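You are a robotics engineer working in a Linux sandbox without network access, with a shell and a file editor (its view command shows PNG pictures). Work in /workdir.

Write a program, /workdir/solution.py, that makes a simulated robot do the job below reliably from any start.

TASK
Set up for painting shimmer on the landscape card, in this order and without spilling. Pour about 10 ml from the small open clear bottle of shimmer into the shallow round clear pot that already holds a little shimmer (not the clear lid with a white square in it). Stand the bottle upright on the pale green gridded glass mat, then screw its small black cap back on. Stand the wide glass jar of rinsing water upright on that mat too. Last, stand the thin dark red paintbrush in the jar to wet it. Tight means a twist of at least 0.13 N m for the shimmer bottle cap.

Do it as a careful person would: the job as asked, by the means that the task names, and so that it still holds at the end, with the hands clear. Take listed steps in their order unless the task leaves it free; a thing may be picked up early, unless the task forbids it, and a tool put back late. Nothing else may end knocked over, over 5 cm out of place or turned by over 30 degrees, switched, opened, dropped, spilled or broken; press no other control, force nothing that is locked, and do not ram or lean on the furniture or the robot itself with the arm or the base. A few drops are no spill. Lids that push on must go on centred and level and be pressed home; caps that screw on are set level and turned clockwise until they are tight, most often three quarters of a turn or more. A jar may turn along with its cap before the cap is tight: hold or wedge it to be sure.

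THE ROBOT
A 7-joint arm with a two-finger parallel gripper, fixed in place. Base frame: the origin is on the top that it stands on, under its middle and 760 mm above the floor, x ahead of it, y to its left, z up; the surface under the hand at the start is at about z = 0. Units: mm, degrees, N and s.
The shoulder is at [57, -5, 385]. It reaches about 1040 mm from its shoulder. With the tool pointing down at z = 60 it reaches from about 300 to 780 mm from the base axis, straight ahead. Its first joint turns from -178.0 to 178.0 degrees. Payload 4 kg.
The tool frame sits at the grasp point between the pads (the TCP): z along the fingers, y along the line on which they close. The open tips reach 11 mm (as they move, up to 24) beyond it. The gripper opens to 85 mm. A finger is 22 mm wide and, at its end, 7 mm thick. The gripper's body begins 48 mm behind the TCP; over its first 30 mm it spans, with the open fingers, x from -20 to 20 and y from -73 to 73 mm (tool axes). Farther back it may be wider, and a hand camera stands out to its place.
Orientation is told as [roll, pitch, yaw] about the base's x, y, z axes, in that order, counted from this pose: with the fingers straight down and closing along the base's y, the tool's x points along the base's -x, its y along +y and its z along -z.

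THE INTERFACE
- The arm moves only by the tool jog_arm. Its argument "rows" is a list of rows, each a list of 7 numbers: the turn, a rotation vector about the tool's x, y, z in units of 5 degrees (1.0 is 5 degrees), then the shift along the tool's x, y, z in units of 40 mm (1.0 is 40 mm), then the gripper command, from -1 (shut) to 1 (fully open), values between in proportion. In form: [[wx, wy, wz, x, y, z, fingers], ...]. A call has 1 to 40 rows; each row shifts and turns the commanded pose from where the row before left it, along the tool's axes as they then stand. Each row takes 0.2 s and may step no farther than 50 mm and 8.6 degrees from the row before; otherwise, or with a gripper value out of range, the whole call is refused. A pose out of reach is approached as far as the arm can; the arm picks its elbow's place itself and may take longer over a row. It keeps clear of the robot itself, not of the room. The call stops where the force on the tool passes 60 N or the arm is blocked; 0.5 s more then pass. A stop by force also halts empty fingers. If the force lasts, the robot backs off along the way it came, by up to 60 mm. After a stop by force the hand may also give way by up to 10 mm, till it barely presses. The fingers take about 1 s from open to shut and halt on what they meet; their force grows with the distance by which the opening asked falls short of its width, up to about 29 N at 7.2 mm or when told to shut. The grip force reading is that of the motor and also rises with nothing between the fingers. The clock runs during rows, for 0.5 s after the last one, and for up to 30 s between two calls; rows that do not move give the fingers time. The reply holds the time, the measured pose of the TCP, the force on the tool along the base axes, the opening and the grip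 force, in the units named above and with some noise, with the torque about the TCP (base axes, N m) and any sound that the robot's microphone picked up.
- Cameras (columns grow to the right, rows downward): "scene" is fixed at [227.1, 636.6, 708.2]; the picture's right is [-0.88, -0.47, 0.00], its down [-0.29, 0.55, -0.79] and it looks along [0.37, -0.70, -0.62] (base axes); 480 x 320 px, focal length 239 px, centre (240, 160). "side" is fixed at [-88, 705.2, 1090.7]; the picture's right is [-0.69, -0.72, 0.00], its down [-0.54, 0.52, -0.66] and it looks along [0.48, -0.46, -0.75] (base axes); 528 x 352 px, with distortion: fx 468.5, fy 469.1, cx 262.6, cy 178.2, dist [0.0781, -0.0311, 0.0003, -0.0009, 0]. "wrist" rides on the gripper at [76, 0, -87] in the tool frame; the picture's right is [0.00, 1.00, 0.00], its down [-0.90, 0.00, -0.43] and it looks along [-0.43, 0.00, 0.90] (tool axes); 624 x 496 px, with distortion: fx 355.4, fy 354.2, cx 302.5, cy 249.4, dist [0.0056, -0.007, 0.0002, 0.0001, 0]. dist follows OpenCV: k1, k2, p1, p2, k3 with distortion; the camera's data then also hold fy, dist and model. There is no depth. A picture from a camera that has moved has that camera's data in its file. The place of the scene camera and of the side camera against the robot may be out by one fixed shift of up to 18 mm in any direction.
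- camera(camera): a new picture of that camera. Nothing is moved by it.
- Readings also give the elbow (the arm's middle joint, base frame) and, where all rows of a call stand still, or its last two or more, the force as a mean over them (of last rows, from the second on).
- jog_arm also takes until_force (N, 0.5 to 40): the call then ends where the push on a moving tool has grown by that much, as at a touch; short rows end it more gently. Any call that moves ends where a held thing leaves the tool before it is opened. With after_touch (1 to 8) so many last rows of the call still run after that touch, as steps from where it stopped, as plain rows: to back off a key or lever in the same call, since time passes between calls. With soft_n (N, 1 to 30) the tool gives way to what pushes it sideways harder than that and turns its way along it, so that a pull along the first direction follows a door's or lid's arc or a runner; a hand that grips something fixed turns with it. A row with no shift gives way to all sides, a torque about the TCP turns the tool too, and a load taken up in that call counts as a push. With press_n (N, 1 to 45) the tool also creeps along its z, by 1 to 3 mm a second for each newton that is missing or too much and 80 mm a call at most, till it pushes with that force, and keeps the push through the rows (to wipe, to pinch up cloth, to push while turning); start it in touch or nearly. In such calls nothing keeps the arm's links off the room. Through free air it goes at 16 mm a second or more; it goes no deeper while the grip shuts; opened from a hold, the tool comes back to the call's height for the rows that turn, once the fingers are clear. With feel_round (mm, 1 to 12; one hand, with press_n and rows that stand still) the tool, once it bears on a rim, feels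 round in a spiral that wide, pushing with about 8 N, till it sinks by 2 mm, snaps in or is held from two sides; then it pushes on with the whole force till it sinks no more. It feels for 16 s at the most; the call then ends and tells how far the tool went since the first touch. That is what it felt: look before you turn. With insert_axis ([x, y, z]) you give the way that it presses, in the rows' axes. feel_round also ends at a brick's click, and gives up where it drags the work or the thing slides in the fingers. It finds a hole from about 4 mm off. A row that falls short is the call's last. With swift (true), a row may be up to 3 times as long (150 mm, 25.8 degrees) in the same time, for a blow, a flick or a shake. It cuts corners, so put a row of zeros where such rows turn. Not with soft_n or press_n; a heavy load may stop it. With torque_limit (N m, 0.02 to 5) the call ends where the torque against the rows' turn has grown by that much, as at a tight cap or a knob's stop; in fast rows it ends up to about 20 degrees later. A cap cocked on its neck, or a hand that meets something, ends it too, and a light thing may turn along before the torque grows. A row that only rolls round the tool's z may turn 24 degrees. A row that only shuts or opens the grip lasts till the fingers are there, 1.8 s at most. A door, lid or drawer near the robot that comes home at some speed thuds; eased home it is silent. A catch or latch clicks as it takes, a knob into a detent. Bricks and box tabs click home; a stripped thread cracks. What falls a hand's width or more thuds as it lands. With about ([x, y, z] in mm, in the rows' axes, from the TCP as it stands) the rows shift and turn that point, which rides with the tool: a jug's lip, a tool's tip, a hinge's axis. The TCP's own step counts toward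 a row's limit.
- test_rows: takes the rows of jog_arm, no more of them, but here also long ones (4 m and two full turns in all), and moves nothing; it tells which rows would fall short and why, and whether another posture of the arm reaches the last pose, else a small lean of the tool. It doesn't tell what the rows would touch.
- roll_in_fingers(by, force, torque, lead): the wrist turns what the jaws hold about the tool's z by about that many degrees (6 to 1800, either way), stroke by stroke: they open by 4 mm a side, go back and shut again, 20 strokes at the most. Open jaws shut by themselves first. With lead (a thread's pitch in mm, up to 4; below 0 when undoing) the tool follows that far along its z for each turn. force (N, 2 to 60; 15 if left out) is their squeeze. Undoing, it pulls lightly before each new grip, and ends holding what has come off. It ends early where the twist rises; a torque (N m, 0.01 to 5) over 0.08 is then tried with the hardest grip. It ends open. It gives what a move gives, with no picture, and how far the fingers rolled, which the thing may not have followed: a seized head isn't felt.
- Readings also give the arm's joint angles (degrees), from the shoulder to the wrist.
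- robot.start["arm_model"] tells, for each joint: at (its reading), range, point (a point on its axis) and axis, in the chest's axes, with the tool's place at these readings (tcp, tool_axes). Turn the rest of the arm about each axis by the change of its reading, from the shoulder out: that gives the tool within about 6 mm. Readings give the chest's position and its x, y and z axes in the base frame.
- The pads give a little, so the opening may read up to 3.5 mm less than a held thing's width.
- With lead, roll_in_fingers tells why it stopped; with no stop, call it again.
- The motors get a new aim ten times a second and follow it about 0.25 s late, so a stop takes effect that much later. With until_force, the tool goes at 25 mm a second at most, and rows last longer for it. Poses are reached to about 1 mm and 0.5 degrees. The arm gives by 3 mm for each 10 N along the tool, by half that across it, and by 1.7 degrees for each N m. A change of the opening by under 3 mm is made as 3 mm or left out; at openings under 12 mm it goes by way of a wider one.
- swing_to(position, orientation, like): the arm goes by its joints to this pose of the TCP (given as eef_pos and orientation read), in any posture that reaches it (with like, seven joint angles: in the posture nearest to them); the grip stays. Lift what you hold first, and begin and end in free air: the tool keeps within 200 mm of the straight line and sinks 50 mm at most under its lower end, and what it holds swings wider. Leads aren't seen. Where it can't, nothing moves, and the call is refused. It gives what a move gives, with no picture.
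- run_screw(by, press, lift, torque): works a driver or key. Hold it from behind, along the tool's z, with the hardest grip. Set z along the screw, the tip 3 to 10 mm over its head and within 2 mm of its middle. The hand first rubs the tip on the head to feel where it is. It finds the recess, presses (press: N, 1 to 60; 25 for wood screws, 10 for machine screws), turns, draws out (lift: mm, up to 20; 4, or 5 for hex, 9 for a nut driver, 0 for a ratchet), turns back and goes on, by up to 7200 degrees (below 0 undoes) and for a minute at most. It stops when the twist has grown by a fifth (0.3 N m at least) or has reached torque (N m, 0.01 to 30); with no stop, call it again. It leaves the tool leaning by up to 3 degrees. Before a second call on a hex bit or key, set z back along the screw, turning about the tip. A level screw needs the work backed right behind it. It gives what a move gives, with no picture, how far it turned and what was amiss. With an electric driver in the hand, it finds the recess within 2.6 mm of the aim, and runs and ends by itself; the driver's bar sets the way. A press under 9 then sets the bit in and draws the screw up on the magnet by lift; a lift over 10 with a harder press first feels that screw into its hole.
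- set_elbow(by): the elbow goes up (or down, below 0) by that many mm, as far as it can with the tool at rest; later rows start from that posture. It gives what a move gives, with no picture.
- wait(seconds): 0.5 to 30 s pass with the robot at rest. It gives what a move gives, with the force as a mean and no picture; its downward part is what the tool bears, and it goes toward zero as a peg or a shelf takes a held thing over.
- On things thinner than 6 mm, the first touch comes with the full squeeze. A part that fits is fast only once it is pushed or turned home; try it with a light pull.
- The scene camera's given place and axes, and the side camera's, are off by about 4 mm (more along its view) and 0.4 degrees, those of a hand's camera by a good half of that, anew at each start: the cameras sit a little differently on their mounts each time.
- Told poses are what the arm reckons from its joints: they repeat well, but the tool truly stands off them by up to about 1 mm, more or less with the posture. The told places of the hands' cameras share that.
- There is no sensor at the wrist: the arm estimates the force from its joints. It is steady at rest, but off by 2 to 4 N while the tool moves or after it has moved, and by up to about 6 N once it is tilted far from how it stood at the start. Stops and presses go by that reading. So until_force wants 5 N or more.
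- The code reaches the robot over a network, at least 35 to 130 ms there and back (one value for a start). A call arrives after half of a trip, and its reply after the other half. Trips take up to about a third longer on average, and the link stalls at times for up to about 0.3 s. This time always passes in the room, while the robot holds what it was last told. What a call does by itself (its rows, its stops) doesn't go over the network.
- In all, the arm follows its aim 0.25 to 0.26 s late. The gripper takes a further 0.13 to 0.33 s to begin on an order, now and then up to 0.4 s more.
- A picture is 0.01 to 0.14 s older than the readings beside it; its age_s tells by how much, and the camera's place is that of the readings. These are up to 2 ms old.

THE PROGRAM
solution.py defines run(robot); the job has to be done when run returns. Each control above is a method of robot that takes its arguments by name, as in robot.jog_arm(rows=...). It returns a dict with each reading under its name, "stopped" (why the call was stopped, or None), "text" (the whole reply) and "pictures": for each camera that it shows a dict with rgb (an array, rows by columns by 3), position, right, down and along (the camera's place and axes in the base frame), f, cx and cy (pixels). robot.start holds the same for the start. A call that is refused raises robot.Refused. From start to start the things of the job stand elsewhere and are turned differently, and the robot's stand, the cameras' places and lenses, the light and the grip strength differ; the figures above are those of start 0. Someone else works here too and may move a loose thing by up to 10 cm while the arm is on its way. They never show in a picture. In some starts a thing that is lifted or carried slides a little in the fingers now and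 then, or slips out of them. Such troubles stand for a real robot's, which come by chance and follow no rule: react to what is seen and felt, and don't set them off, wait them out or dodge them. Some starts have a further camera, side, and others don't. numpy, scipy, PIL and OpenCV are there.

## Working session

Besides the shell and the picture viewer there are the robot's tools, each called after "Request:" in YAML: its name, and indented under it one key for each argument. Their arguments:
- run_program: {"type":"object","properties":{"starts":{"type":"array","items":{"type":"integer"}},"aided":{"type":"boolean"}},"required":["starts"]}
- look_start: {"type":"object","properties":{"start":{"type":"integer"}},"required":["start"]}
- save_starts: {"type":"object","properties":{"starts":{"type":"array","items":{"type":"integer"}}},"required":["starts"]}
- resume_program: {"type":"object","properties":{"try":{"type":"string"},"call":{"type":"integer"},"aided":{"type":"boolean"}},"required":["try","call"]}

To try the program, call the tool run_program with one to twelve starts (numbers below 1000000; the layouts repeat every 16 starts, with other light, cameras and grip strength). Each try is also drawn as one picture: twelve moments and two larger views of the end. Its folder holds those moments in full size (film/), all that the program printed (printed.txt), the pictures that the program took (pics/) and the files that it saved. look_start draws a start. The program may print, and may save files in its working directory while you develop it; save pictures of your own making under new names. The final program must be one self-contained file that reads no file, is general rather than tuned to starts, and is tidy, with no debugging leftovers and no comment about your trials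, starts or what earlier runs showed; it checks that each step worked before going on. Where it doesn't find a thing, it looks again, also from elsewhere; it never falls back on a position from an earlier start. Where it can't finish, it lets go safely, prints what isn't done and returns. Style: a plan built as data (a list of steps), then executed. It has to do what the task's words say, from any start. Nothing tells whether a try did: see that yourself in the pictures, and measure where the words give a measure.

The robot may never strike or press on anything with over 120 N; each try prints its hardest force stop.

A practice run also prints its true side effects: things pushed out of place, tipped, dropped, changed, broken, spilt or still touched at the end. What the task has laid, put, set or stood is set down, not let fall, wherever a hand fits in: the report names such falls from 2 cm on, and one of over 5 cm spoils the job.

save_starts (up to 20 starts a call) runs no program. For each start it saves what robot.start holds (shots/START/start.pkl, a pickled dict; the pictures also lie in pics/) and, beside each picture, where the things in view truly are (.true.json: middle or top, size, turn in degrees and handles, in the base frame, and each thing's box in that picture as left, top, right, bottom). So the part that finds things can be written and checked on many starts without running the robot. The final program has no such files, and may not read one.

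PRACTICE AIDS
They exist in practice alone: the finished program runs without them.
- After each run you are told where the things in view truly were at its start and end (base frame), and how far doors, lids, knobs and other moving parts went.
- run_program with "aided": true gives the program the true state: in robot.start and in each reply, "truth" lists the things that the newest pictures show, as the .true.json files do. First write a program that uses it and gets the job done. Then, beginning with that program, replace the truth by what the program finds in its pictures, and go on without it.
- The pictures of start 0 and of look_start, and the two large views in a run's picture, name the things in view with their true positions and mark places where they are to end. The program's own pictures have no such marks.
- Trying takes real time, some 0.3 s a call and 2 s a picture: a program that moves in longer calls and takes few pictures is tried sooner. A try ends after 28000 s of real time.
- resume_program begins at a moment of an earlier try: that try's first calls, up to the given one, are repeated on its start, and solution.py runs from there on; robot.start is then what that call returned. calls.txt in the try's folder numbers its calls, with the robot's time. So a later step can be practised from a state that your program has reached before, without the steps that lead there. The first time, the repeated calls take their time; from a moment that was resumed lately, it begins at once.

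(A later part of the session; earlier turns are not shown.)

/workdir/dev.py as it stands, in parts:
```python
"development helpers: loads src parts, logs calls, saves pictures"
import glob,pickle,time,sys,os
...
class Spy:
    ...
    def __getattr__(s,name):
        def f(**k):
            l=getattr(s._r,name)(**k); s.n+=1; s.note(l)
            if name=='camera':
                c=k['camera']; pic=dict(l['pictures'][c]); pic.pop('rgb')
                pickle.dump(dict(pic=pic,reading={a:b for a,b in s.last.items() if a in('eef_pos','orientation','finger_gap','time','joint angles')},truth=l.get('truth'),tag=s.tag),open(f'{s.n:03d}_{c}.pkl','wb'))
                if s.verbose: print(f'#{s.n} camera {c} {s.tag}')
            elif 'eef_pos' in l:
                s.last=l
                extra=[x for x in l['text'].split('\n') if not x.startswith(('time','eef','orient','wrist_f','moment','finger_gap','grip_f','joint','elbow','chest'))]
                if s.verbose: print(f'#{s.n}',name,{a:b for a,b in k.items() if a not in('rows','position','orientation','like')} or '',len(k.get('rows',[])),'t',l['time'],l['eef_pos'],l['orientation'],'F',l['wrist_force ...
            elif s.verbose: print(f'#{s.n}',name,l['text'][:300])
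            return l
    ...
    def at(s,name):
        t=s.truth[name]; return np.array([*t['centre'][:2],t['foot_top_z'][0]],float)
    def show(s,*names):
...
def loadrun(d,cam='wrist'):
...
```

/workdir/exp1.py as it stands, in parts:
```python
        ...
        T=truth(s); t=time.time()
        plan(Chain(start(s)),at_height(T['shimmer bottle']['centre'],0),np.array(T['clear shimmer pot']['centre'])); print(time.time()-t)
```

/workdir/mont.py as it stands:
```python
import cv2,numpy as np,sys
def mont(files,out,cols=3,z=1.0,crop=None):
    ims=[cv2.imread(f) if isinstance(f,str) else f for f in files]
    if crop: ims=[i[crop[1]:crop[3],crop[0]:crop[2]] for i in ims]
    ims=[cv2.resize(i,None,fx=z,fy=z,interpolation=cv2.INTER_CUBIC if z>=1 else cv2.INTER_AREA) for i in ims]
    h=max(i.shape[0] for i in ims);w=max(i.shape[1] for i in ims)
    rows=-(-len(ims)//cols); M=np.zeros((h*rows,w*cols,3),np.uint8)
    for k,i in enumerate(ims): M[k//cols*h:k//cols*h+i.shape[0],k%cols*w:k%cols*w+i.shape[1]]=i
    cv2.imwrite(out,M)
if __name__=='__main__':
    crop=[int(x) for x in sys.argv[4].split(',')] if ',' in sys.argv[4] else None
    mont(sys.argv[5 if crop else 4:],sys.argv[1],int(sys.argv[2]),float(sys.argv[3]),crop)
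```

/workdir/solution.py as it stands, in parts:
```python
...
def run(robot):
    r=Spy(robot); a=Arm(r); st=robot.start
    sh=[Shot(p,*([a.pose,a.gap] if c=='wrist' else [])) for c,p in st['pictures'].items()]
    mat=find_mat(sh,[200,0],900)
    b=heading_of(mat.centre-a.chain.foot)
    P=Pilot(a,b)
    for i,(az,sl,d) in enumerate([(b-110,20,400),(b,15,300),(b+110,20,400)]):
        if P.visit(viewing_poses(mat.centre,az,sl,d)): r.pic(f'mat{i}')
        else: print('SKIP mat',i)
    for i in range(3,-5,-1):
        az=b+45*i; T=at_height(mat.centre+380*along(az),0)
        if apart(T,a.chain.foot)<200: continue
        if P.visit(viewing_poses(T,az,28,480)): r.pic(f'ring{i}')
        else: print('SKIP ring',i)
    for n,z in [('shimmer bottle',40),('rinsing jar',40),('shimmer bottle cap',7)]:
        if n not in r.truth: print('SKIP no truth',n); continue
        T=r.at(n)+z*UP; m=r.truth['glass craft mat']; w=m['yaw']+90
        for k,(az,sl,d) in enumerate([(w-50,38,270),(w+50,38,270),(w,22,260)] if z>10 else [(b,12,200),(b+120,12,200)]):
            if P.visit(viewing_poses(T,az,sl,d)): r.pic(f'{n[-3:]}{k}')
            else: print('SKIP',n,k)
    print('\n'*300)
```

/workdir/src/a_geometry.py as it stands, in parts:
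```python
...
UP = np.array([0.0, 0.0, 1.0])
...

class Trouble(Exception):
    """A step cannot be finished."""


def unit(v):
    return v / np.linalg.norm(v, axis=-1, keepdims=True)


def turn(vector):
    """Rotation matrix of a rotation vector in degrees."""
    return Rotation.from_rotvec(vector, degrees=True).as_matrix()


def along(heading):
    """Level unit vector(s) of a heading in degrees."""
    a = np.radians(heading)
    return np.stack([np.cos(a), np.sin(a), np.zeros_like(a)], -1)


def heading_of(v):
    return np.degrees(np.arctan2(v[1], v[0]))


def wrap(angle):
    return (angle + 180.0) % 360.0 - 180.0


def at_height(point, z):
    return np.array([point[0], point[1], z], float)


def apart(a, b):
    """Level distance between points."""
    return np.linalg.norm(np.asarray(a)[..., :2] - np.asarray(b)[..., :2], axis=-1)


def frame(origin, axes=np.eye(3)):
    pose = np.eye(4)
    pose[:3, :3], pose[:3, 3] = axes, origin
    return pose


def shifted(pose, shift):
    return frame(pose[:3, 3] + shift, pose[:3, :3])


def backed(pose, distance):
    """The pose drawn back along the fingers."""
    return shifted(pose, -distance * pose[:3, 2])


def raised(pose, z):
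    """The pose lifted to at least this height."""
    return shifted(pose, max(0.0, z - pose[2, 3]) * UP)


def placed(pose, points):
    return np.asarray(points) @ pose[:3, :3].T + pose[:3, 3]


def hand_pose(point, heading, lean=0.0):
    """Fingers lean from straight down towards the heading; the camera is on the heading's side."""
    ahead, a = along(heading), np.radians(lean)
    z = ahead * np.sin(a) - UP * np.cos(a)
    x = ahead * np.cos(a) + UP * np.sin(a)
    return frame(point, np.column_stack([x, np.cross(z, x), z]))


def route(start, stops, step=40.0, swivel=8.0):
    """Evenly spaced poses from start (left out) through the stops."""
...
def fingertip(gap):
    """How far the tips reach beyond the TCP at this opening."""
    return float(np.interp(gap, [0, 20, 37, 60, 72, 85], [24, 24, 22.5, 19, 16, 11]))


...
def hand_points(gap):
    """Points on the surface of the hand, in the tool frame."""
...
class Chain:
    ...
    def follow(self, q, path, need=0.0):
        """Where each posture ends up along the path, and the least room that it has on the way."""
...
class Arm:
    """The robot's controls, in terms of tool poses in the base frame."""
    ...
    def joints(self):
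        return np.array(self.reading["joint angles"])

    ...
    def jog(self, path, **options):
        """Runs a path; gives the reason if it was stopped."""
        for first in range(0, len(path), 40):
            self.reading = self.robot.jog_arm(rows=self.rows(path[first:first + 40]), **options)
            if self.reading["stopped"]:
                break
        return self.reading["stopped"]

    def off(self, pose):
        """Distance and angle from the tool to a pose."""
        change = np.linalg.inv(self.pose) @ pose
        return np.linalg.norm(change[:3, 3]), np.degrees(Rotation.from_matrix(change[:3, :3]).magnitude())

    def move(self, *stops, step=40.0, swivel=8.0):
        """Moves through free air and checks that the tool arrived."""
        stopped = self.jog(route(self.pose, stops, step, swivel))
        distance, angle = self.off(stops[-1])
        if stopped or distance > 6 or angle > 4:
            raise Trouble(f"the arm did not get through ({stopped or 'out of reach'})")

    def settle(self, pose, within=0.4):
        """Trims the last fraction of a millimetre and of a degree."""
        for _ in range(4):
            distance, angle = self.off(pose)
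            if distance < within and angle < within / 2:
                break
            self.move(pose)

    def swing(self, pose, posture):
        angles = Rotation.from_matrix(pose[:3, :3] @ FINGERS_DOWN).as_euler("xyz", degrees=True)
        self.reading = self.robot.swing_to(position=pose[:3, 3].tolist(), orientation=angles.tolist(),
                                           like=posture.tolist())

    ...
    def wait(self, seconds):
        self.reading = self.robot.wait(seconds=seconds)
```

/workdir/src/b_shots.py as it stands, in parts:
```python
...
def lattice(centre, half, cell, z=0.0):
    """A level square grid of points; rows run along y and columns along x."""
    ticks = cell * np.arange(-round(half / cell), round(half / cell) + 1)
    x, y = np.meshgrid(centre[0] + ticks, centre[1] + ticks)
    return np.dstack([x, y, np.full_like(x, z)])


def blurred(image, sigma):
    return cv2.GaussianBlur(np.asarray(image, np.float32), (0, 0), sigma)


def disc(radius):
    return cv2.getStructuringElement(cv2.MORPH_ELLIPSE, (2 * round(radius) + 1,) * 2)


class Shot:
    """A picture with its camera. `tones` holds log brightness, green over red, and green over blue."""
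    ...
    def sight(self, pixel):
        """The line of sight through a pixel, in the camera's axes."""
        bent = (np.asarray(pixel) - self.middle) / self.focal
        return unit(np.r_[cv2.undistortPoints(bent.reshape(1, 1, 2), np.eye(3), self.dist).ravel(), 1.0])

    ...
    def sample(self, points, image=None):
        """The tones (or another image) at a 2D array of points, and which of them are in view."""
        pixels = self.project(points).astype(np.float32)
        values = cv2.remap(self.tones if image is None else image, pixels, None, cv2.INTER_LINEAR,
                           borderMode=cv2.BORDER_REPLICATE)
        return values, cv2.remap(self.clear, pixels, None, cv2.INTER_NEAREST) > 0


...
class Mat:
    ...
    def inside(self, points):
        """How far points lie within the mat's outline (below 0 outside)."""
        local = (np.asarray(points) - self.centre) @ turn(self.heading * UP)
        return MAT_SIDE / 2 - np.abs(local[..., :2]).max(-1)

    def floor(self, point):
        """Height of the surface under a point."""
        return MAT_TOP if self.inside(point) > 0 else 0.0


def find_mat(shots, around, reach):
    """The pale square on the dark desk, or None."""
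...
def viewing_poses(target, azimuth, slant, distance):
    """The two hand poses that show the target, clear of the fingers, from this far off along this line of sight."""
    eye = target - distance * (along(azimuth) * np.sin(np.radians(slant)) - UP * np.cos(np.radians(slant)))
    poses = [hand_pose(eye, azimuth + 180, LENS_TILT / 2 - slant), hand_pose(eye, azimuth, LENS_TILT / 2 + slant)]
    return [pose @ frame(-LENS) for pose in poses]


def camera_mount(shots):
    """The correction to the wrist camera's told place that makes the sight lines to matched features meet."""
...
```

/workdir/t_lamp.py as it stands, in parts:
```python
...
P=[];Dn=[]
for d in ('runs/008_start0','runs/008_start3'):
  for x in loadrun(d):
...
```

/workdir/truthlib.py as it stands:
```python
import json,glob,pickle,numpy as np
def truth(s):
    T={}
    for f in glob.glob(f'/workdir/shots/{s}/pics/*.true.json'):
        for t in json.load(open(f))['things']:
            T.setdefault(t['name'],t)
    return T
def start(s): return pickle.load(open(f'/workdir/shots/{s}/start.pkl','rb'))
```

View /workdir/tmp/m.png

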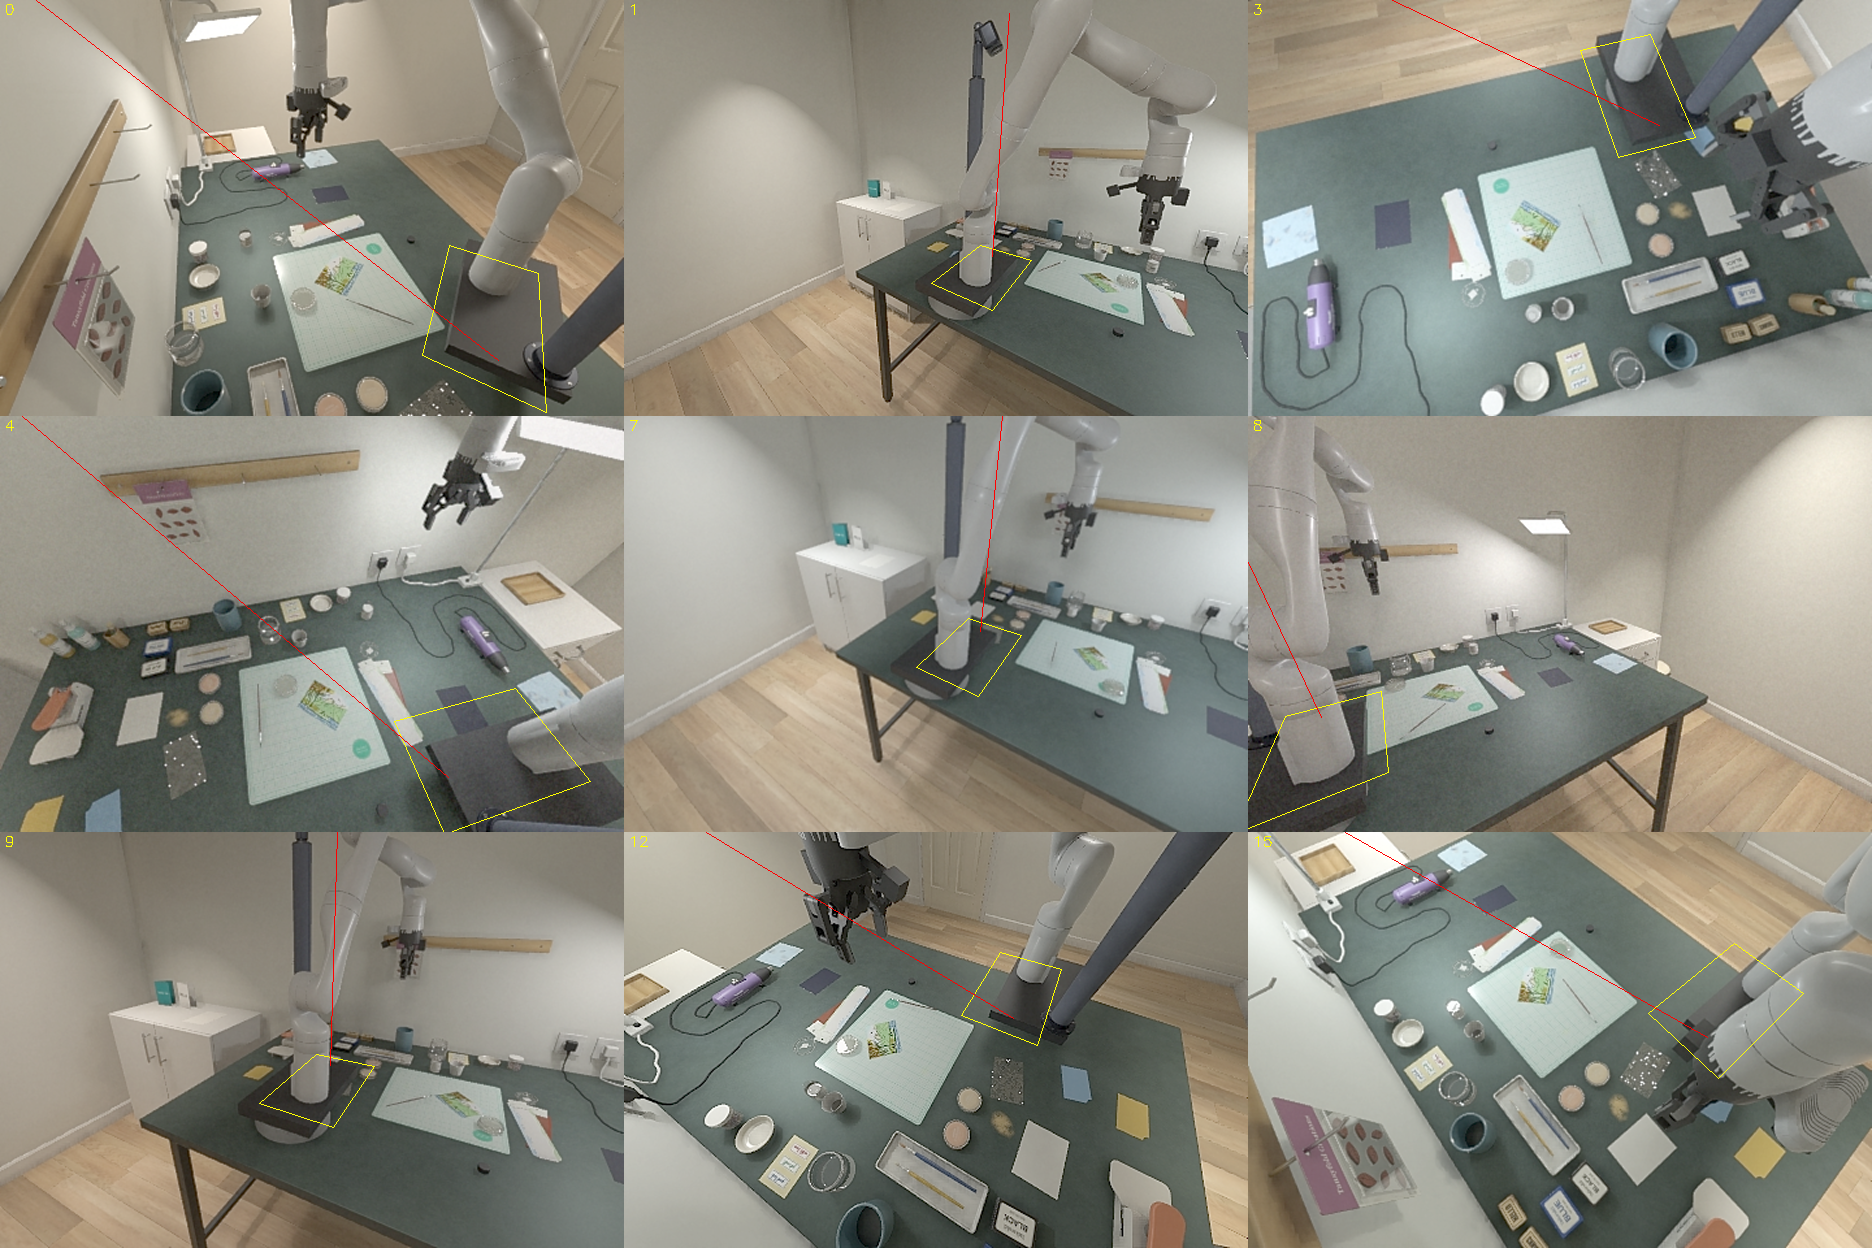

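```bash
cd /workdir; cat > src/c_desk.py <<'E'
# ---------------------------------------------------------------- the desk and what stands on it

CELL = 4.0
LOW, TALLEST, CEILING = 24.0, 112.0, 510.0
STAND = np.array([[-115.0, -150.0, 0.0], [125.0, 220.0, 105.0]])


@dataclass(eq=False)
class Round:
    """An upright round thing of the job; `foot` is the middle of its base."""
    name: str
    radius: float
    height: float
    foot: np.ndarray = None

    @property
    def pose(self):
        return frame(self.foot)

    def shell(self, margin=0.0):
        """Points on its surface, in its own frame."""
        ring = (self.radius + margin) * along(np.arange(0, 360, 15.0))
        return np.concatenate([ring + z * UP for z in np.linspace(0, self.height + margin, 8)])

    def distance(self, points):
        return np.maximum(apart(points, self.foot) - self.radius, points[..., 2] - self.foot[2] - self.height)


@dataclass(eq=False)
class Brush:
    """`foot` is its middle as it lies, and `heading` leads from the bristles to the end of the handle."""
    name: str
    radius: float
    length: float
    foot: np.ndarray = None
    heading: float = 0.0

    @property
    def pose(self):
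        return frame(self.foot + self.radius * UP, turn(self.heading * UP))

    def shell(self, margin=0.0):
        line = np.linspace(-1, 1, 19)[:, None] * [self.length / 2 + margin, 0, 0]
        return np.concatenate([line + [0, side * (self.radius + margin), 0] for side in (-1, 1)])

    def distance(self, points):
        local = placed(np.linalg.inv(self.pose), points)
        local[..., 0] -= np.clip(local[..., 0], -self.length / 2, self.length / 2)
        return np.linalg.norm(local, axis=-1) - self.radius


class Desk:
    """The heights of what stands on the desk, and the desk's outline, beyond which there may be a wall."""

    def __init__(self, shots, mat, base):
        self.mat, self.base = mat, base
        self.grid = lattice(mat.centre, 680, CELL)
        self.inside = mat.inside(self.grid)
        views = [shot.sample(self.grid) for shot in shots]
        self.mat_tone, self.desk_tone = (np.median(np.concatenate([tones[seen & where] for tones, seen in views]), 0)
                                         for where in (self.inside > 15, np.abs(self.inside + 80) < 60))
        self.views = []
        for shot in shots:
            self.add(shot)
        parts, _ = ndimage.label(ndimage.binary_opening(self.bare, disc(2)) | (self.inside > -20))
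        reach = (parts == parts[self.inside > 0][0]) | (apart(self.grid, base) < 400)
        top = cv2.fillConvexPoly(np.zeros(reach.shape, np.uint8), cv2.convexHull(np.argwhere(reach.T).astype(np.int32)), 1)
        self.depth = CELL * (ndimage.distance_transform_edt(top) - ndimage.distance_transform_edt(top == 0))
        self.heights = self.air = None

    def cell(self, points):
        return (np.asarray(points)[..., :2] - self.grid[0, 0, :2]) / CELL

    def lookup(self, layer, points):
        column, row = np.moveaxis(np.clip(np.rint(self.cell(points)).astype(int), 0, len(self.grid) - 1), -1, 0)
        return layer[row, column]

    @property
    def bare(self):
        return np.any([bare for _, bare, _ in self.views], 0)

    def add(self, shot):
        """Notes where a picture shows the bare desk or mat."""
        tones, seen = shot.sample(self.grid, blurred(shot.tones, 1.5))
        from_desk, from_mat = tones - self.desk_tone, tones - self.mat_tone
        desk = (np.abs(from_desk[..., 1]) < 0.06) & (np.abs(from_desk[..., 2]) < 0.07)
        mat = (from_mat[..., 1] > -0.04) & (np.abs(from_mat[..., 2]) < 0.06)
        bare = ndimage.binary_opening(np.where(self.inside > -12, mat, desk) & seen, disc(1))
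        self.views.append((shot.eye, bare, seen & ~bare))

    def carve(self, things):
        """Maps the space that no picture sees through. Where it hides no bare ground, it counts as low."""
        bare, own = self.bare, np.zeros(self.grid.shape[:2], bool)
        covered = ndimage.binary_dilation(~bare & (self.depth > 0), disc(1))
        kinds = []
        for eye, free, hidden in self.views:
            explained = np.zeros(bare.shape, np.uint8)
            for thing in things:
                shell = placed(thing.pose, thing.shell(5))
                shadow = eye + (shell - eye) * eye[2] / (eye[2] - shell[:, 2:])
                cv2.fillConvexPoly(explained, cv2.convexHull(np.rint(self.cell(shadow)).astype(np.int32)), 1)
            telling = ndimage.binary_erosion(hidden & ~covered & (explained == 0), disc(1))
            kinds.append((free + 2 * telling).astype(np.uint8))
        for thing in things:
            own |= thing.distance(self.grid) < 6
        levels = np.arange(0.0, TALLEST + 40, CELL)
        self.heights, standing = np.zeros(bare.shape), ~bare & ~own & (self.depth > 0)
        for z in levels[levels <= TALLEST]:
            behind = []
            for (eye, _, _), kind in zip(self.views, kinds):
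                scale, (x, y) = eye[2] / (eye[2] - z), self.cell(eye)
                stretch = np.array([[scale, 0, x * (1 - scale)], [0, scale, y * (1 - scale)]])
                behind.append(cv2.warpAffine(kind, stretch, kind.shape, flags=cv2.INTER_NEAREST | cv2.WARP_INVERSE_MAP))
            behind = np.array(behind)
            standing &= ~(behind == 1).any(0)
            self.heights[standing & ((behind == 2).any(0) | ((z <= LOW) & (self.inside < -12)))] = z
        self.heights = ndimage.grey_opening(self.heights, 2)
        self.air = CELL * ndimage.distance_transform_edt(self.heights[..., None] < np.maximum(levels, 1)) - CELL / 2

    def clearance(self, points, things):
        """The least distance from these points to the wall, the robot's stand, the clutter and the things."""
        points = points.reshape(-1, 3)
        z, span = points[:, 2], self.mat.centre - self.base
        lane = self.base + np.clip((points - self.base) @ span / (span @ span), 0, 1)[:, None] * span
        gaps = [self.lookup(self.depth, points) - 4 - np.maximum(z - 60, 0) / 4,
                CEILING + 2 * np.maximum(380 - apart(points, lane), 0) - z,
                np.maximum(STAND[0] - points, points - STAND[1]).max(1), apart(points, self.base) - 110]
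        low = points[z < TALLEST + 36]
        column, row = np.clip(np.rint(self.cell(low)).astype(int), 0, len(self.grid) - 1).T
        gaps.append(self.air[row, column, np.maximum(low[:, 2] / CELL, 0).astype(int)])
        gaps += [thing.distance(low) for thing in things]
        return min(gap.min(initial=40.0) for gap in gaps)
E
cat > src/d_pilot.py <<'E'
# ---------------------------------------------------------------- getting about

CRUISE = 170.0
WRIST_TO_TCP = 310.0
ROOM, MARGIN = 8.0, 4.0


class Pilot:
    """Takes the hand from place to place, changing the arm's posture in free air where that is needed."""

    def __init__(self, arm, bearing):
        self.arm, self.chain, self.bearing = arm, arm.chain, bearing
        self.desk, self.things = None, []

    def clearance(self, poses, gap, without=None, load=None):
        """How near the hand, with the points of a load, comes to anything at these poses."""
        if self.desk is None:
            return np.inf
        points = hand_points(round(gap)) if load is None else np.vstack([hand_points(round(gap)), load])
        poses = np.asarray(poses)
        points = points @ poses[:, :3, :3].transpose(0, 2, 1) + poses[:, None, :3, 3]
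        return self.desk.clearance(points, [thing for thing in self.things if thing is not without and thing.foot is not None])

    def hub(self, pose):
        """The same attitude with the wrist drawn in and up, where the hand can swing freely."""
        out, reach = along(self.bearing), WRIST_TO_TCP * pose[:3, 2]
        wrist = self.chain.foot + (380 + 0.8 * max(0.0, -reach @ out)) * out + 560 * UP
        return frame(wrist + reach, pose[:3, :3])

    def over(self, pose):
        """A pose at cruising height from which to come down to this one, drawn back if a wall is near."""
        choices = [raised(backed(pose, back), CRUISE) for back in (0, 40, 80)]
        return next((high for high in choices if self.clearance([high], 85) > 2 * MARGIN), pose)

    def way(self, goal, rate=None):
        """A way to the goal as (stops, posture to swing to first or None), or None.

        `rate` tells how much room postures at the goal have for what is to follow.
        """
        def rated(q, start, stops):
            path = route(start, stops)
            q, room = self.chain.follow(q, path, ROOM)
            live = room > ROOM
            if not live.any() or self.clearance(path, 85) < min(MARGIN, self.clearance([start], 85)):
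                return np.zeros(len(q))
            if rate:
                room[live] = np.minimum(room[live], rate(q[live]))
            return room

        here, hub = self.arm.pose, self.hub(goal)
        stops = [self.over(here), self.over(goal), goal]
        if rated(self.arm.joints[None], here, stops)[0] > ROOM:
            return stops, None
        postures = self.chain.postures(hub)
        room = rated(postures, hub, stops[1:])
        if not (room > ROOM).any():
            return None
        merit = np.minimum(room, 25) - np.abs(postures - self.arm.joints).max(1) / 60
        return stops[1:], postures[np.argmax(np.where(room > ROOM, merit, -99))]

    def take(self, way):
        stops, posture = way
        if posture is not None:
            self.arm.jog(route(self.arm.pose, [self.over(self.arm.pose), self.hub(self.arm.pose)]))
            self.arm.swing(self.hub(stops[-1]), posture)
        self.arm.move(*stops)

    def visit(self, goals):
        """Goes to the first of these poses that can be reached, by preference without a change of posture."""
        ways = [way for way in (self.way(goal) for goal in goals if self.clearance([goal], 85) > 3 * MARGIN) if way]
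        if ways:
            self.take(min(ways, key=lambda way: way[1] is not None))
        return bool(ways)
E
cat > t_desk.py <<'E'
from dev import *
from truthlib import *
from mont import mont
def shots_of(d,tags=None):
    L=[x for x in loadrun(d) if tags is None or x['tag'].startswith(tags)]
    return [Shot(x['pic'],x['pose'],x['reading']['finger_gap']) for x in L],L
def show(D,T={},z=2):
    im=cv2.applyColorMap((D.heights/TALLEST*255).astype(np.uint8),cv2.COLORMAP_TURBO); b=D.bare
    im[(D.heights==0)&b]=(0,0,0); im[(D.heights==0)&~b]=(70,70,70); im[D.depth<=0]=(150,150,150)
    im=cv2.resize(im,None,fx=z,fy=z,interpolation=cv2.INTER_NEAREST)
    for n,t in T.items():
        if 'size' in t and t['foot_top_z'][1]>20 and t['foot_top_z'][0]<10:
            c=(D.cell(t['centre'])+.5)*z; cv2.circle(im,tuple(c.astype(int)),int(t['size'][0]/2/CELL*z),(255,255,255),1); cv2.putText(im,str(int(t['foot_top_z'][1])),tuple(c.astype(int)+10),0,.35,(255,255,255))
    return im
def true_things(T):
    at=lambda n:np.array([*T[n]['centre'][:2],T[n]['foot_top_z'][0]],float)
    return [Round('bottle',18.5,74,at('shimmer bottle')),Round('jar',35,74,at('rinsing jar')),Round('pot',33,19,at('clear shimmer pot')),Round('cap',13,14,at('shimmer bottle cap')),Brush('brush',2.5,178,at('fine red paintbrush'),T['fine red paintbrush']['yaw'])]
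if __name__=='__main__':
  ims=[]
  for d in ('runs/008_start0','runs/008_start3'):
    S,L=shots_of(d,('mat','ring')); t=time.time(); M=camera_mount(S)
    for s in S: s.camera=s.told@M
    mat=find_mat(S,[400,200],600); print(mat,time.time()-t)
    T={}
    for x in L: T.update(x['T'])
    D=Desk(S,mat,np.array([60.,0,0])); print(time.time()-t,D.mat_tone,D.desk_tone)
    D.carve(true_things(T)); print(time.time()-t)
    ims.append(show(D,T,3)[100:,:900])
  mont(ims,'tmp/m.png',2)
  for s in range(16): print(s,truth(s)['fine red paintbrush'])
E
python t_desk.py
```

```text
Mat(centre=array([370., 110.,   5.]), heading=np.float64(46.0)) 1.2645084857940674
1.5264825820922852 [4.8156166  0.11550076 0.05279931] [3.881255   0.18948871 0.06309813]
2.26643705368042
Mat(centre=array([380., 340.,   5.]), heading=np.float64(0.0)) 0.9808990955352783
1.2096056938171387 [5.066242   0.09743541 0.03970028] [4.115286   0.17844765 0.0550606 ]
1.7749061584472656
0 {'name': 'fine red paintbrush', 'centre': [279.0, 144.0, 7.0], 'size': [178.0, 5.0, 5.0], 'yaw': 4.0, 'tilt': 0, 'foot_top_z': [4.0, 11.0]}
1 {'name': 'fine red paintbrush', 'centre': [211.0, 419.0, 7.0], 'size': [178.0, 5.0, 5.0], 'yaw': 65.0, 'tilt': 0, 'foot_top_z': [4.0, 11.0]}
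2 {'name': 'fine red paintbrush', 'centre': [318.0, 165.0, 7.0], 'size': [178.0, 5.0, 5.0], 'yaw': 170.0, 'tilt': 0, 'foot_top_z': [4.0, 11.0], 'box': [423, -9, 439, 33]}
3 {'name': 'fine red paintbrush', 'centre': [292.0, 410.0, 7.0], 'size': [178.0, 5.0, 5.0], 'yaw': -85.0, 'tilt': 0, 'foot_top_z': [4.0, 11.0], 'box': [229, 239, 351, 250]}
4 {'name': 'fine red paintbrush', 'centre': [317.0, 598.0, 7.0], 'size': [178.0, 5.0, 5.0], 'yaw': 176.0, 'tilt': 0, 'foot_top_z': [4.0, 11.0]}
5 {'name': 'fine red paintbrush', 'centre': [235.0, 261.0, 7.0], 'size': [178.0, 5.0, 5.0], 'yaw': -147.0, 'tilt': 0, 'foot_top_z': [4.0, 11.0], 'box': [126, 235, 208, 323]}
6 {'name': 'fine red paintbrush', 'centre': [277.0, 243.0, 7.0], 'size': [178.0, 5.0, 5.0], 'yaw': -22.0, 'tilt': 0, 'foot_top_z': [4.0, 11.0], 'box': [395, -9, 432, 66]}
7 {'name': 'fine red paintbrush', 'centre': [310.0, 337.0, 7.0], 'size': [178.0, 5.0, 5.0], 'yaw': -83.0, 'tilt': 0, 'foot_top_z': [4.0, 11.0], 'box': [213, 175, 343, 192]}
8 {'name': 'fine red paintbrush', 'centre': [252.0, 176.0, 7.0], 'size': [178.0, 5.0, 5.0], 'yaw': -143.0, 'tilt': 0, 'foot_top_z': [4.0, 11.0], 'box': [61, 134, 169, 240]}
9 {'name': 'fine red paintbrush', 'centre': [295.0, 243.0, 7.0], 'size': [178.0, 5.0, 5.0], 'yaw': 47.0, 'tilt': 0, 'foot_top_z': [4.0, 11.0], 'box': [68, 178, 184, 265]}
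10 {'name': 'fine red paintbrush', 'centre': [290.0, 159.0, 7.0], 'size': [178.0, 5.0, 5.0], 'yaw': 18.0, 'tilt': 0, 'foot_top_z': [4.0, 11.0]}
11 {'name': 'fine red paintbrush', 'centre': [226.0, 191.0, 7.0], 'size': [178.0, 5.0, 5.0], 'yaw': 148.0, 'tilt': 0, 'foot_top_z': [4.0, 11.0], 'box': [128, 91, 190, 225]}
12 {'name': 'fine red paintbrush', 'centre': [384.0, 230.0, 7.0], 'size': [178.0, 5.0, 5.0], 'yaw': 10.0, 'tilt': 0, 'foot_top_z': [4.0, 11.0], 'box': [131, 116, 184, 258]}
13 {'name': 'fine red paintbrush', 'centre': [486.0, 172.0, 7.0], 'size': [178.0, 5.0, 5.0], 'yaw': -176.0, 'tilt': 0, 'foot_top_z': [4.0, 11.0], 'box': [419, -5, 439, 193]}
14 {'name': 'fine red paintbrush', 'centre': [294.0, 207.0, 7.0], 'size': [178.0, 5.0, 5.0], 'yaw': -105.0, 'tilt': 0, 'foot_top_z': [4.0, 11.0]}
15 {'name': 'fine red paintbrush', 'centre': [366.0, 339.0, 7.0], 'size': [178.0, 5.0, 5.0], 'yaw': 172.0, 'tilt': 0, 'foot_top_z': [4.0, 11.0], 'box': [217, 335, 223, 422]}
```

View /workdir/tmp/m.png

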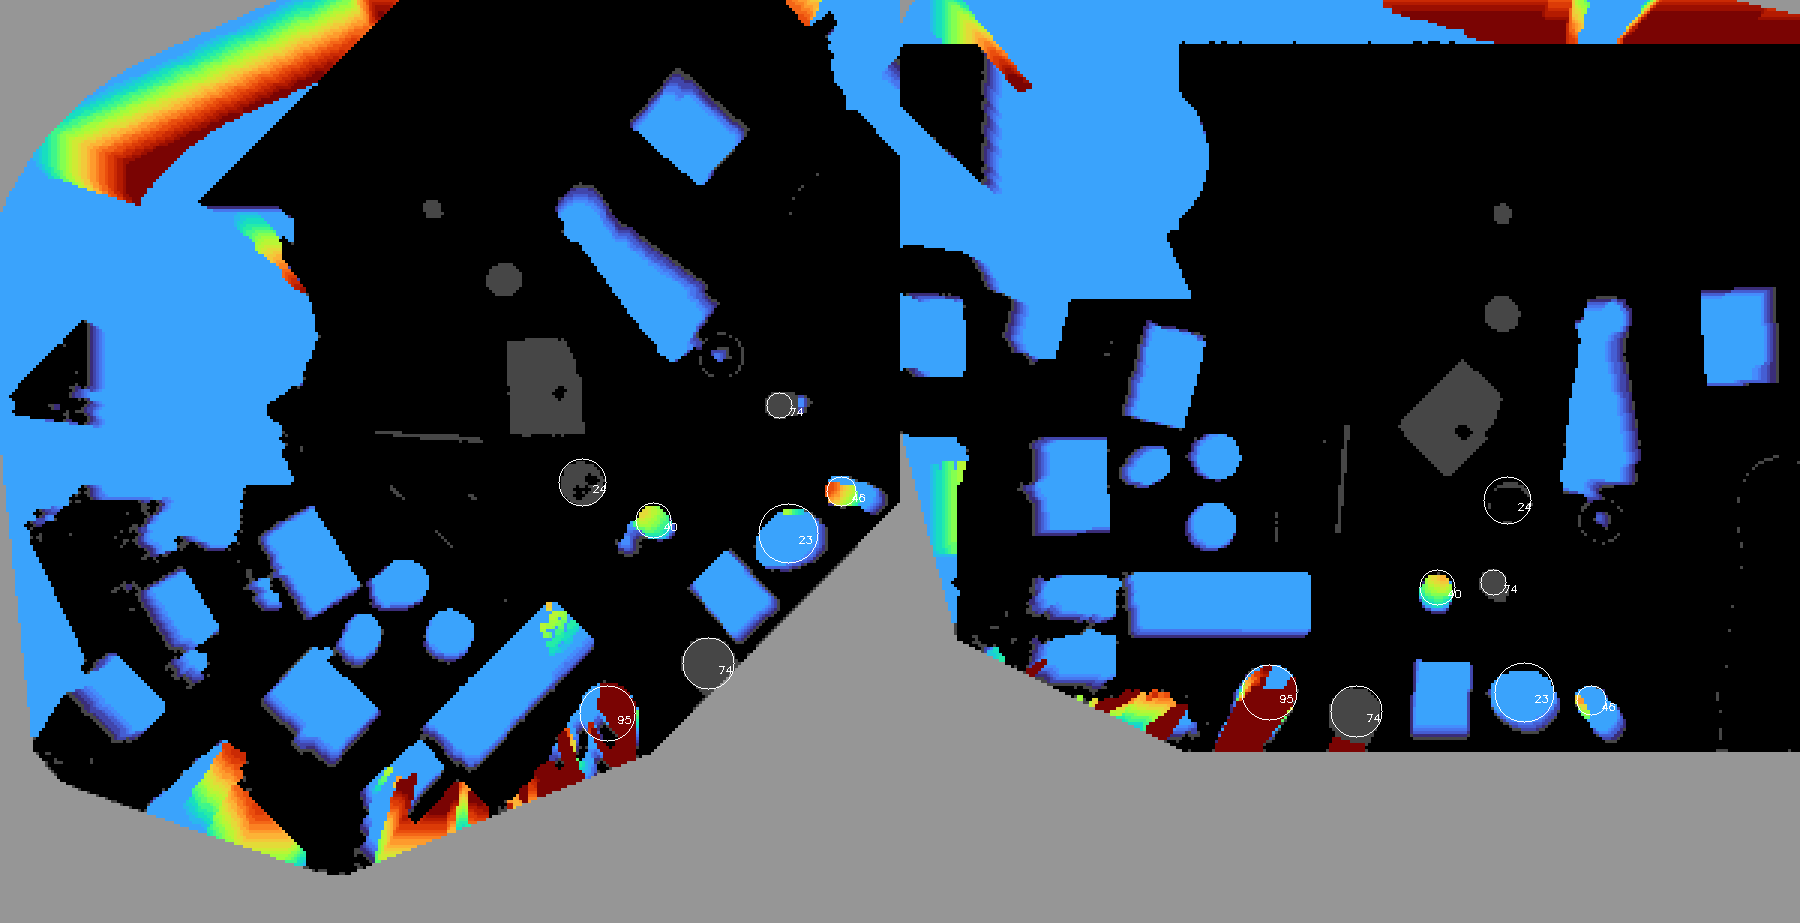

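```bash
cd /workdir; python - <<'E'
p='src/c_desk.py'; s=open(p).read()
s=s.replace('''    """An upright round thing of the job; `foot` is the middle of its base."""
    name: str
    radius: float
    height: float
    foot: np.ndarray = None

    @property
    def pose(self):
        return frame(self.foot)

    def shell(self, margin=0.0):
        """Points on its surface, in its own frame."""
        ring = (self.radius + margin) * along(np.arange(0, 360, 15.0))
        return np.concatenate([ring + z * UP for z in np.linspace(0, self.height + margin, 8)])
''','''    """An upright round thing of the job. `foot` is the middle of its base; `taper` lists (height, radius) pairs."""
    name: str
    radius: float
    height: float
    taper: tuple = ()
    foot: np.ndarray = None
    heading: float = 0.0

    @property
    def pose(self):
        return frame(self.foot, turn(self.heading * UP))

    def radius_at(self, z):
        return np.interp(z, *zip((0, self.radius), *self.taper))

    def shell(self, margin=0.0):
        """Points on its surface, in its own frame."""
        ring = along(np.arange(0, 360, 15.0))
        return np.concatenate([(self.radius_at(z) + margin) * ring + z * UP for z in np.linspace(0, self.height + margin, 15)])
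''')
open(p,'w').write(s)
p='src/a_geometry.py'; s=open(p).read()
s=s.replace('''class Trouble(Exception):
    """A step cannot be finished."""
''','''class Trouble(Exception):
    """A step cannot be finished."""


class Setback(Trouble):
    """Something went amiss that a fresh attempt at the step may mend."""
''')
s=s.replace('''            raise Trouble(f"the arm did not get through ({stopped or 'out of reach'})")''','''            raise Setback(f"the arm did not get through ({stopped or 'out of reach'})")''')
s=s.replace('''    def settle(self, pose, within=0.4):
        """Trims the last fraction of a millimetre and of a degree."""
        for _ in range(4):
            distance, angle = self.off(pose)
            if distance < within and angle < within / 2:
                break
            self.move(pose)
''','''    def settle(self, pose):
        """Trims the last fraction of a millimetre."""
        for _ in range(3):
            distance, angle = self.off(pose)
            if distance < 0.45 and angle < 0.5:
                break
            self.move(pose)

    def feel(self, pose, force=6.0):
        """Goes slowly towards a pose; tells whether it met something on the way."""
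        return bool(self.jog(route(self.pose, [pose], 3.0), until_force=force))
''')
open(p,'w').write(s)
E
cat > src/f_job.py <<'E'
# ---------------------------------------------------------------- handling

STANDOFF = 85.0
LIFTS = (20.0, 36.0, 55.0, 90.0, 130.0)


class Bench:
    """The robot at the desk: it looks for things, takes them up and sets them down."""

    def __init__(self, robot):
        self.robot, self.arm = robot, Arm(robot)
        self.pilot = Pilot(self.arm, heading_of(self.arm.pose[:3, 3] - self.arm.chain.foot))
        self.bottle = Round("shimmer bottle", 18.5, 74.0, ((51.5, 18.5), (61.5, 9.2)))
        self.cap = Round("cap", 13.0, 14.0)
        self.pot = Round("shimmer pot", 33.0, 19.0)
        self.jar = Round("rinsing jar", 35.0, 74.0)
        self.brush = Brush("red paintbrush", 2.5, 178.0)
        self.pilot.things = [self.bottle, self.cap, self.pot, self.jar, self.brush]
        self.mount, self.desk = np.eye(4), None
        self.held, self.grasp = None, None

    def shoot(self):
        shot = Shot(self.robot.camera(camera="wrist")["pictures"]["wrist"], self.arm.pose, self.arm.gap)
        shot.camera = shot.told @ self.mount
        return shot

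    def views(self, sights, most=None):
        """Pictures along those of the lines of sight (target, azimuth, slant, distance) that the hand can take."""
        shots = (self.shoot() for sight in sights if self.pilot.visit(viewing_poses(*sight)))
        return list(itertools.islice(shots, most))

    def survey(self):
        base = self.arm.chain.foot
        shots = [Shot(picture, *((self.arm.pose, self.arm.gap) if name == "wrist" else ()))
                 for name, picture in self.robot.start["pictures"].items()]
        mat = find_mat(shots, base, 900)
        if mat is None:
            mat = find_mat(self.views([(base + 520 * along(bearing), bearing, 15, 520) for bearing in (0, 35, 70, -35)]), base, 900)
        if mat is None:
            raise Trouble("the mat is not in sight")
        bearing = self.pilot.bearing = heading_of(mat.centre - base)
        sights = [(mat.centre, bearing + swing, slant, distance) for swing, slant, distance in ((-110, 20, 400), (0, 15, 300), (110, 20, 400))]
        around = [(mat.centre + 380 * along(azimuth), azimuth, 28, 480) for azimuth in bearing + np.arange(135, -181, -45)]
        shots = self.views(sights + [sight for sight in around if apart(sight[0], base) > 200])
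        self.mount = camera_mount(shots)
        for shot in shots:
            shot.camera = shot.told @ self.mount
        mat = find_mat(shots, mat.centre, 400)
        if mat is None:
            raise Trouble("the mat is not in sight")
        self.desk = Desk(shots, mat, base)
        for thing in self.pilot.things:
            self.spot(thing, shots, mat.centre, 600)
        self.chart()
        self.pilot.desk = self.desk

    def chart(self):
        self.desk.carve([thing for thing in self.pilot.things if thing.foot is not None and thing is not self.held])

    def close_views(self, thing, count=2):
        target = thing.foot + thing.radius * UP
        inward = heading_of(thing.foot - self.desk.mat.centre) if self.desk.mat.inside(thing.foot) < -20 else self.pilot.bearing
        slant = 38 if isinstance(thing, Round) and thing.height > 50 else 18
        return self.views([(target, inward + swing, slant, distance)
                           for distance in (250, 330) for swing in (-50, 50, 0, -25, 25, -90, 90)], count)

    def find(self, thing):
        """Looks closely at a thing where it was last seen, and farther afield if it is gone."""
        for _ in range(3):
            if thing.foot is not None:
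                shots = self.close_views(thing)
                if self.spot(thing, shots, thing.foot, 30):
                    if self.desk.mat.inside(thing.foot) < 0:
                        for shot in shots:
                            self.desk.add(shot)
                    self.chart()
                    return shots
            raise Trouble("search not written")
        raise Trouble(f"the {thing.name} is not in sight")

    def errands(self, thing, start, grasp, goals):
        """Stops that carry a thing, as low as is safe, to each of the goals (a list of its poses) that is clear."""
        load, gap = placed(grasp, thing.shell()), 2 * thing.radius
        for goal in goals:
            stops = [pose @ np.linalg.inv(grasp) for pose in goal]
            if self.pilot.clearance(route(stops[0], stops), gap, thing) < MARGIN:
                continue
            for lift in LIFTS:
                carry = [shifted(start, lift * UP), raised(stops[0], start[2, 3] + lift), stops[0]]
                if self.pilot.clearance(route(carry[0], carry, 20), gap, thing, load) > 2.5 * MARGIN:
                    yield carry[:2] + stops
                    break

    def fetch(self, thing, grips, opening, goals):
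        """Takes hold of a thing with the first grip (in its own frame, with a heading) that serves one of the goals."""
        for _ in range(4):
            shots = self.find(thing)
            grip, way = self.plan_grip(thing, grips(), opening, goals)
            planned = thing.foot
            self.pilot.take(way)
            if not self.spot(thing, [self.shoot()], planned, 8):
                continue
            grip = thing.pose @ grip
            self.arm.grip(opening)
            self.arm.move(backed(grip, 25))
            if self.arm.jog(route(self.arm.pose, [grip], 5), until_force=10):
                self.arm.move(backed(grip, STANDOFF))
                continue
            return shots, grip
        raise Trouble(f"the {thing.name} could not be taken")

    def shut_on(self, thing):
        self.arm.grip(0)
        self.held, self.grasp = thing, np.linalg.inv(self.arm.pose) @ thing.pose
        self.grasp[1, 3] = 0.0
        self.check_hold()

    def check_hold(self):
        if not self.held.radius < self.arm.gap < 2 * self.held.radius + 4:
            raise Setback(f"the {self.held.name} is not in the fingers")

    def plan_grip(self, thing, grips, opening, goals):
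        chain = self.arm.chain
        for need in (3 * MARGIN, MARGIN, 0.0):
            for thing.heading, grip in grips:
                hand = thing.pose @ grip
                approach = route(backed(hand, STANDOFF), [hand], 12)
                if self.pilot.clearance(approach, opening, thing) < need or not len(chain.postures(hand)):
                    continue
                paths = [np.concatenate([approach[3::3], route(hand, stops)])
                         for stops in itertools.islice(self.errands(thing, hand, np.linalg.inv(grip), goals()), 12)]
                way = paths and self.pilot.way(backed(hand, STANDOFF),
                                               lambda q: np.max([chain.follow(q, path, ROOM)[1] for path in paths], 0))
                if way:
                    return grip, way
        raise Trouble(f"there is no safe grip on the {thing.name}")

    def carry(self, goals):
        """Carries the held thing to the start of the first goal that the arm can work through; gives that goal."""
        start, options = self.arm.pose, []
        for stops in self.errands(self.held, start, self.grasp, goals):
            options.append((self.arm.chain.follow(self.arm.joints[None], route(start, stops), -5)[1][0], stops))
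            if options[-1][0] > 1.5 * ROOM:
                break
        room, stops = max(options, key=lambda option: option[0], default=(-90, None))
        if room < -5:
            raise Setback(f"there is no safe way for the {self.held.name}")
        self.arm.move(stops[0], step=6)
        self.check_hold()
        self.arm.move(*stops[1:3], step=16, swivel=5)
        self.check_hold()
        return [stop @ self.grasp for stop in stops[2:]]

    def tool_for(self, pose):
        """The tool pose that puts the held thing at this pose."""
        return pose @ np.linalg.inv(self.grasp)

    def places(self, thing, near):
        """Free spots on the mat for a round thing, the best first."""
        desk = self.desk
        cells = desk.grid[desk.inside > thing.radius + 10]
        busy = ndimage.binary_closing(ndimage.binary_opening(~desk.bare & (desk.inside > 0), disc(2)), disc(4))
        others = [other for other in self.pilot.things if other is not thing and other.foot is not None]
        slack = np.min([desk.lookup(CELL * ndimage.distance_transform_edt(~busy), cells),
                        *(other.distance(at_level(cells, other.foot[2])) - 6 for other in others)], 0) - thing.radius
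        merit = np.minimum(slack, 30) + np.minimum(desk.mat.inside(cells) - thing.radius, 25) - apart(cells, near) / 25
        merit -= np.maximum(np.abs(apart(cells, desk.base) - 500) - 100, 0) / 4
        for other in others:
            if other.name != "shimmer pot":
                merit -= np.maximum(thing.radius + 105 - apart(cells, other.foot), 0)
        merit[slack < 4] = -np.inf
        for _ in range(5):
            if np.isfinite(merit.max()):
                best = cells[merit.argmax()]
                merit[apart(cells, best) < 50] = -np.inf
                yield at_height(best, MAT_TOP)

    def stands(self, thing, near):
        """Goals that stand a thing on the mat, turning it as little as will do."""
        for place in self.places(thing, near):
            for swing in (0, 30, -30, 60, -60, 100, -100):
                pose = frame(place, turn((thing.heading + swing) * UP))
                yield [shifted(pose, LIFTS[0] * UP), pose]

    def set_down(self, pose, opening):
        thing = self.held
        if not self.arm.feel(self.tool_for(shifted(pose, -6 * UP))):
            raise Setback(f"the {thing.name} did not meet the surface")
        self.check_hold()
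        thing.foot = at_height((self.arm.pose @ self.grasp)[:3, 3], pose[2, 3])
        self.let_go(opening)

    def let_go(self, opening):
        self.arm.grip(opening)
        self.held = None
        self.arm.move(backed(self.arm.pose, STANDOFF), step=15)
        self.arm.grip(85)


def at_level(points, z):
    return np.column_stack([points[:, :2], np.full(len(points), z)])


def side_grips(thing, base, height, leans):
    """Leaning grips round an upright thing, from the robot's side first."""
    outward = heading_of(thing.foot - base)
    choices = sorted(itertools.product(range(-120, 121, 10), enumerate(leans)), key=lambda c: abs(c[0]) + 25 * c[1][0])
    return [(outward + swing, hand_pose(height * UP, 0.0, lean)) for swing, (_, lean) in choices]


def top_grips(thing, base):
    outward = heading_of(thing.foot - base)
    return [(outward + swing, hand_pose((fingertip(2 * thing.radius) + 2.5) * UP, 0.0)) for swing in (0, 180, 60, -60, 120, -120)]


def pouring_pose(bottle, pot, heading, tilt):
    """The bottle tilted towards a heading, with its lip over the pot and its side just clear of the rim."""
    pose = frame(pot.foot - 6 * along(heading), turn(heading * UP) @ turn([0, tilt, 0]))
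    pose = pose @ frame([-bottle.radius_at(bottle.height), 0, -bottle.height])
    shell = placed(pose, bottle.shell())
    under = pot.foot[2] + pot.height * (apart(shell, pot.foot) < pot.radius + 8)
    return shifted(pose, (np.max(under - shell[:, 2]) + 11) * UP)


def brush_pose(brush, jar, heading, lean, tip):
    """The brush with its bristles at `tip` (ahead, up) from the jar's foot, leaning towards the heading."""
    pose = frame(jar.foot + tip[0] * along(heading) + tip[1] * UP, turn(heading * UP) @ turn([0, lean - 90, 0]))
    return pose @ frame([brush.length / 2, 0, 0])
E
cat > aided.py <<'E'
from dev import *
NAMES={'shimmer bottle':'shimmer bottle','cap':'shimmer bottle cap','shimmer pot':'clear shimmer pot','rinsing jar':'rinsing jar','red paintbrush':'fine red paintbrush'}
class Aided(Bench):
    tag='s'
    def shoot(self):
        self.robot.tag=self.tag; return super().shoot()
    def spot(self,thing,shots,around,reach):
        t=self.robot.truth.get(NAMES[thing.name])
        if t is None: return False
        f=self.robot.at(NAMES[thing.name])
        if apart(f,around)>reach:
            print('MOVED',thing.name,around,f); thing.foot=f; return reach>10
        f[2]=self.desk.mat.floor(f); thing.foot=f
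        if isinstance(thing,Brush): thing.heading=t['yaw']+180
        return True
E
cat > solution.py <<'E'
import sys
sys.path.insert(0,'/workdir')
from aided import *
def run(robot):
    r=Spy(robot); B=Aided(r); a=B.arm; base=a.chain.foot
    t0=time.time(); B.survey(); print('survey',time.time()-t0)
    b,pot,cap=B.bottle,B.pot,B.cap
    def pours():
        out=heading_of(pot.foot-base)
        for h in sorted(out+np.arange(-150,151,30),key=lambda h:abs(wrap(h-b.heading))):
            yield [pouring_pose(b,pot,h,t) for t in (0,30,55,75,92)]
    B.tag='b'; B.fetch(b,lambda:side_grips(b,base,32,(55,45,63)),65,pours)
    B.shut_on(b); B.tag='bh'; B.shoot()
    goal=B.carry(pours()); h=heading_of(goal[0][:3,0]); B.shoot()
    P=lambda t:B.tool_for(pouring_pose(b,pot,h,t))
    a.move(P(30),P(50),P(62),swivel=4); B.tag='p62'; B.shoot()
    for t in (66,68,70,72,74,76,78,80):
        a.move(P(t),swivel=1); B.tag=f'p{t}a'; B.shoot(); r.show('shimmer bottle')
        if t>=72: a.wait(3); B.tag=f'p{t}b'; B.shoot()
    a.move(P(62),P(50),P(30),P(0),swivel=4); B.tag='bh2'; B.shoot()
    b.heading=h
    goal=B.carry(B.stands(b,pot.foot)); B.set_down(goal[-1],70)
    B.tag='b2'; B.shoot(); B.find(b); r.show('shimmer bottle')
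    def caps():
        for s in (0,60,-60,120,-120):
            yield [frame(b.foot+95*UP,turn((cap.heading+s)*UP))]
    B.tag='c'; B.fetch(cap,lambda:top_grips(cap,base),50,caps); B.shut_on(cap); B.tag='ch'; B.shoot()
    B.carry(caps()); B.shoot(); r.show('shimmer bottle','shimmer bottle cap')
    print('\n'*10)
E
sed -i 's/Round(.bottle.,18.5,74,at/Round("bottle",18.5,74,(),at/; s/35,74,at/35,74,(),at/; s/33,19,at/33,19,(),at/; s/13,14,at/13,14,(),at/' t_desk.py
cat > fake.py <<'E'
"kinematic stand-in for planning checks only"
from dev import *
from truthlib import start,truth
E
python -c "import aided"
```

```text
(no output)
```

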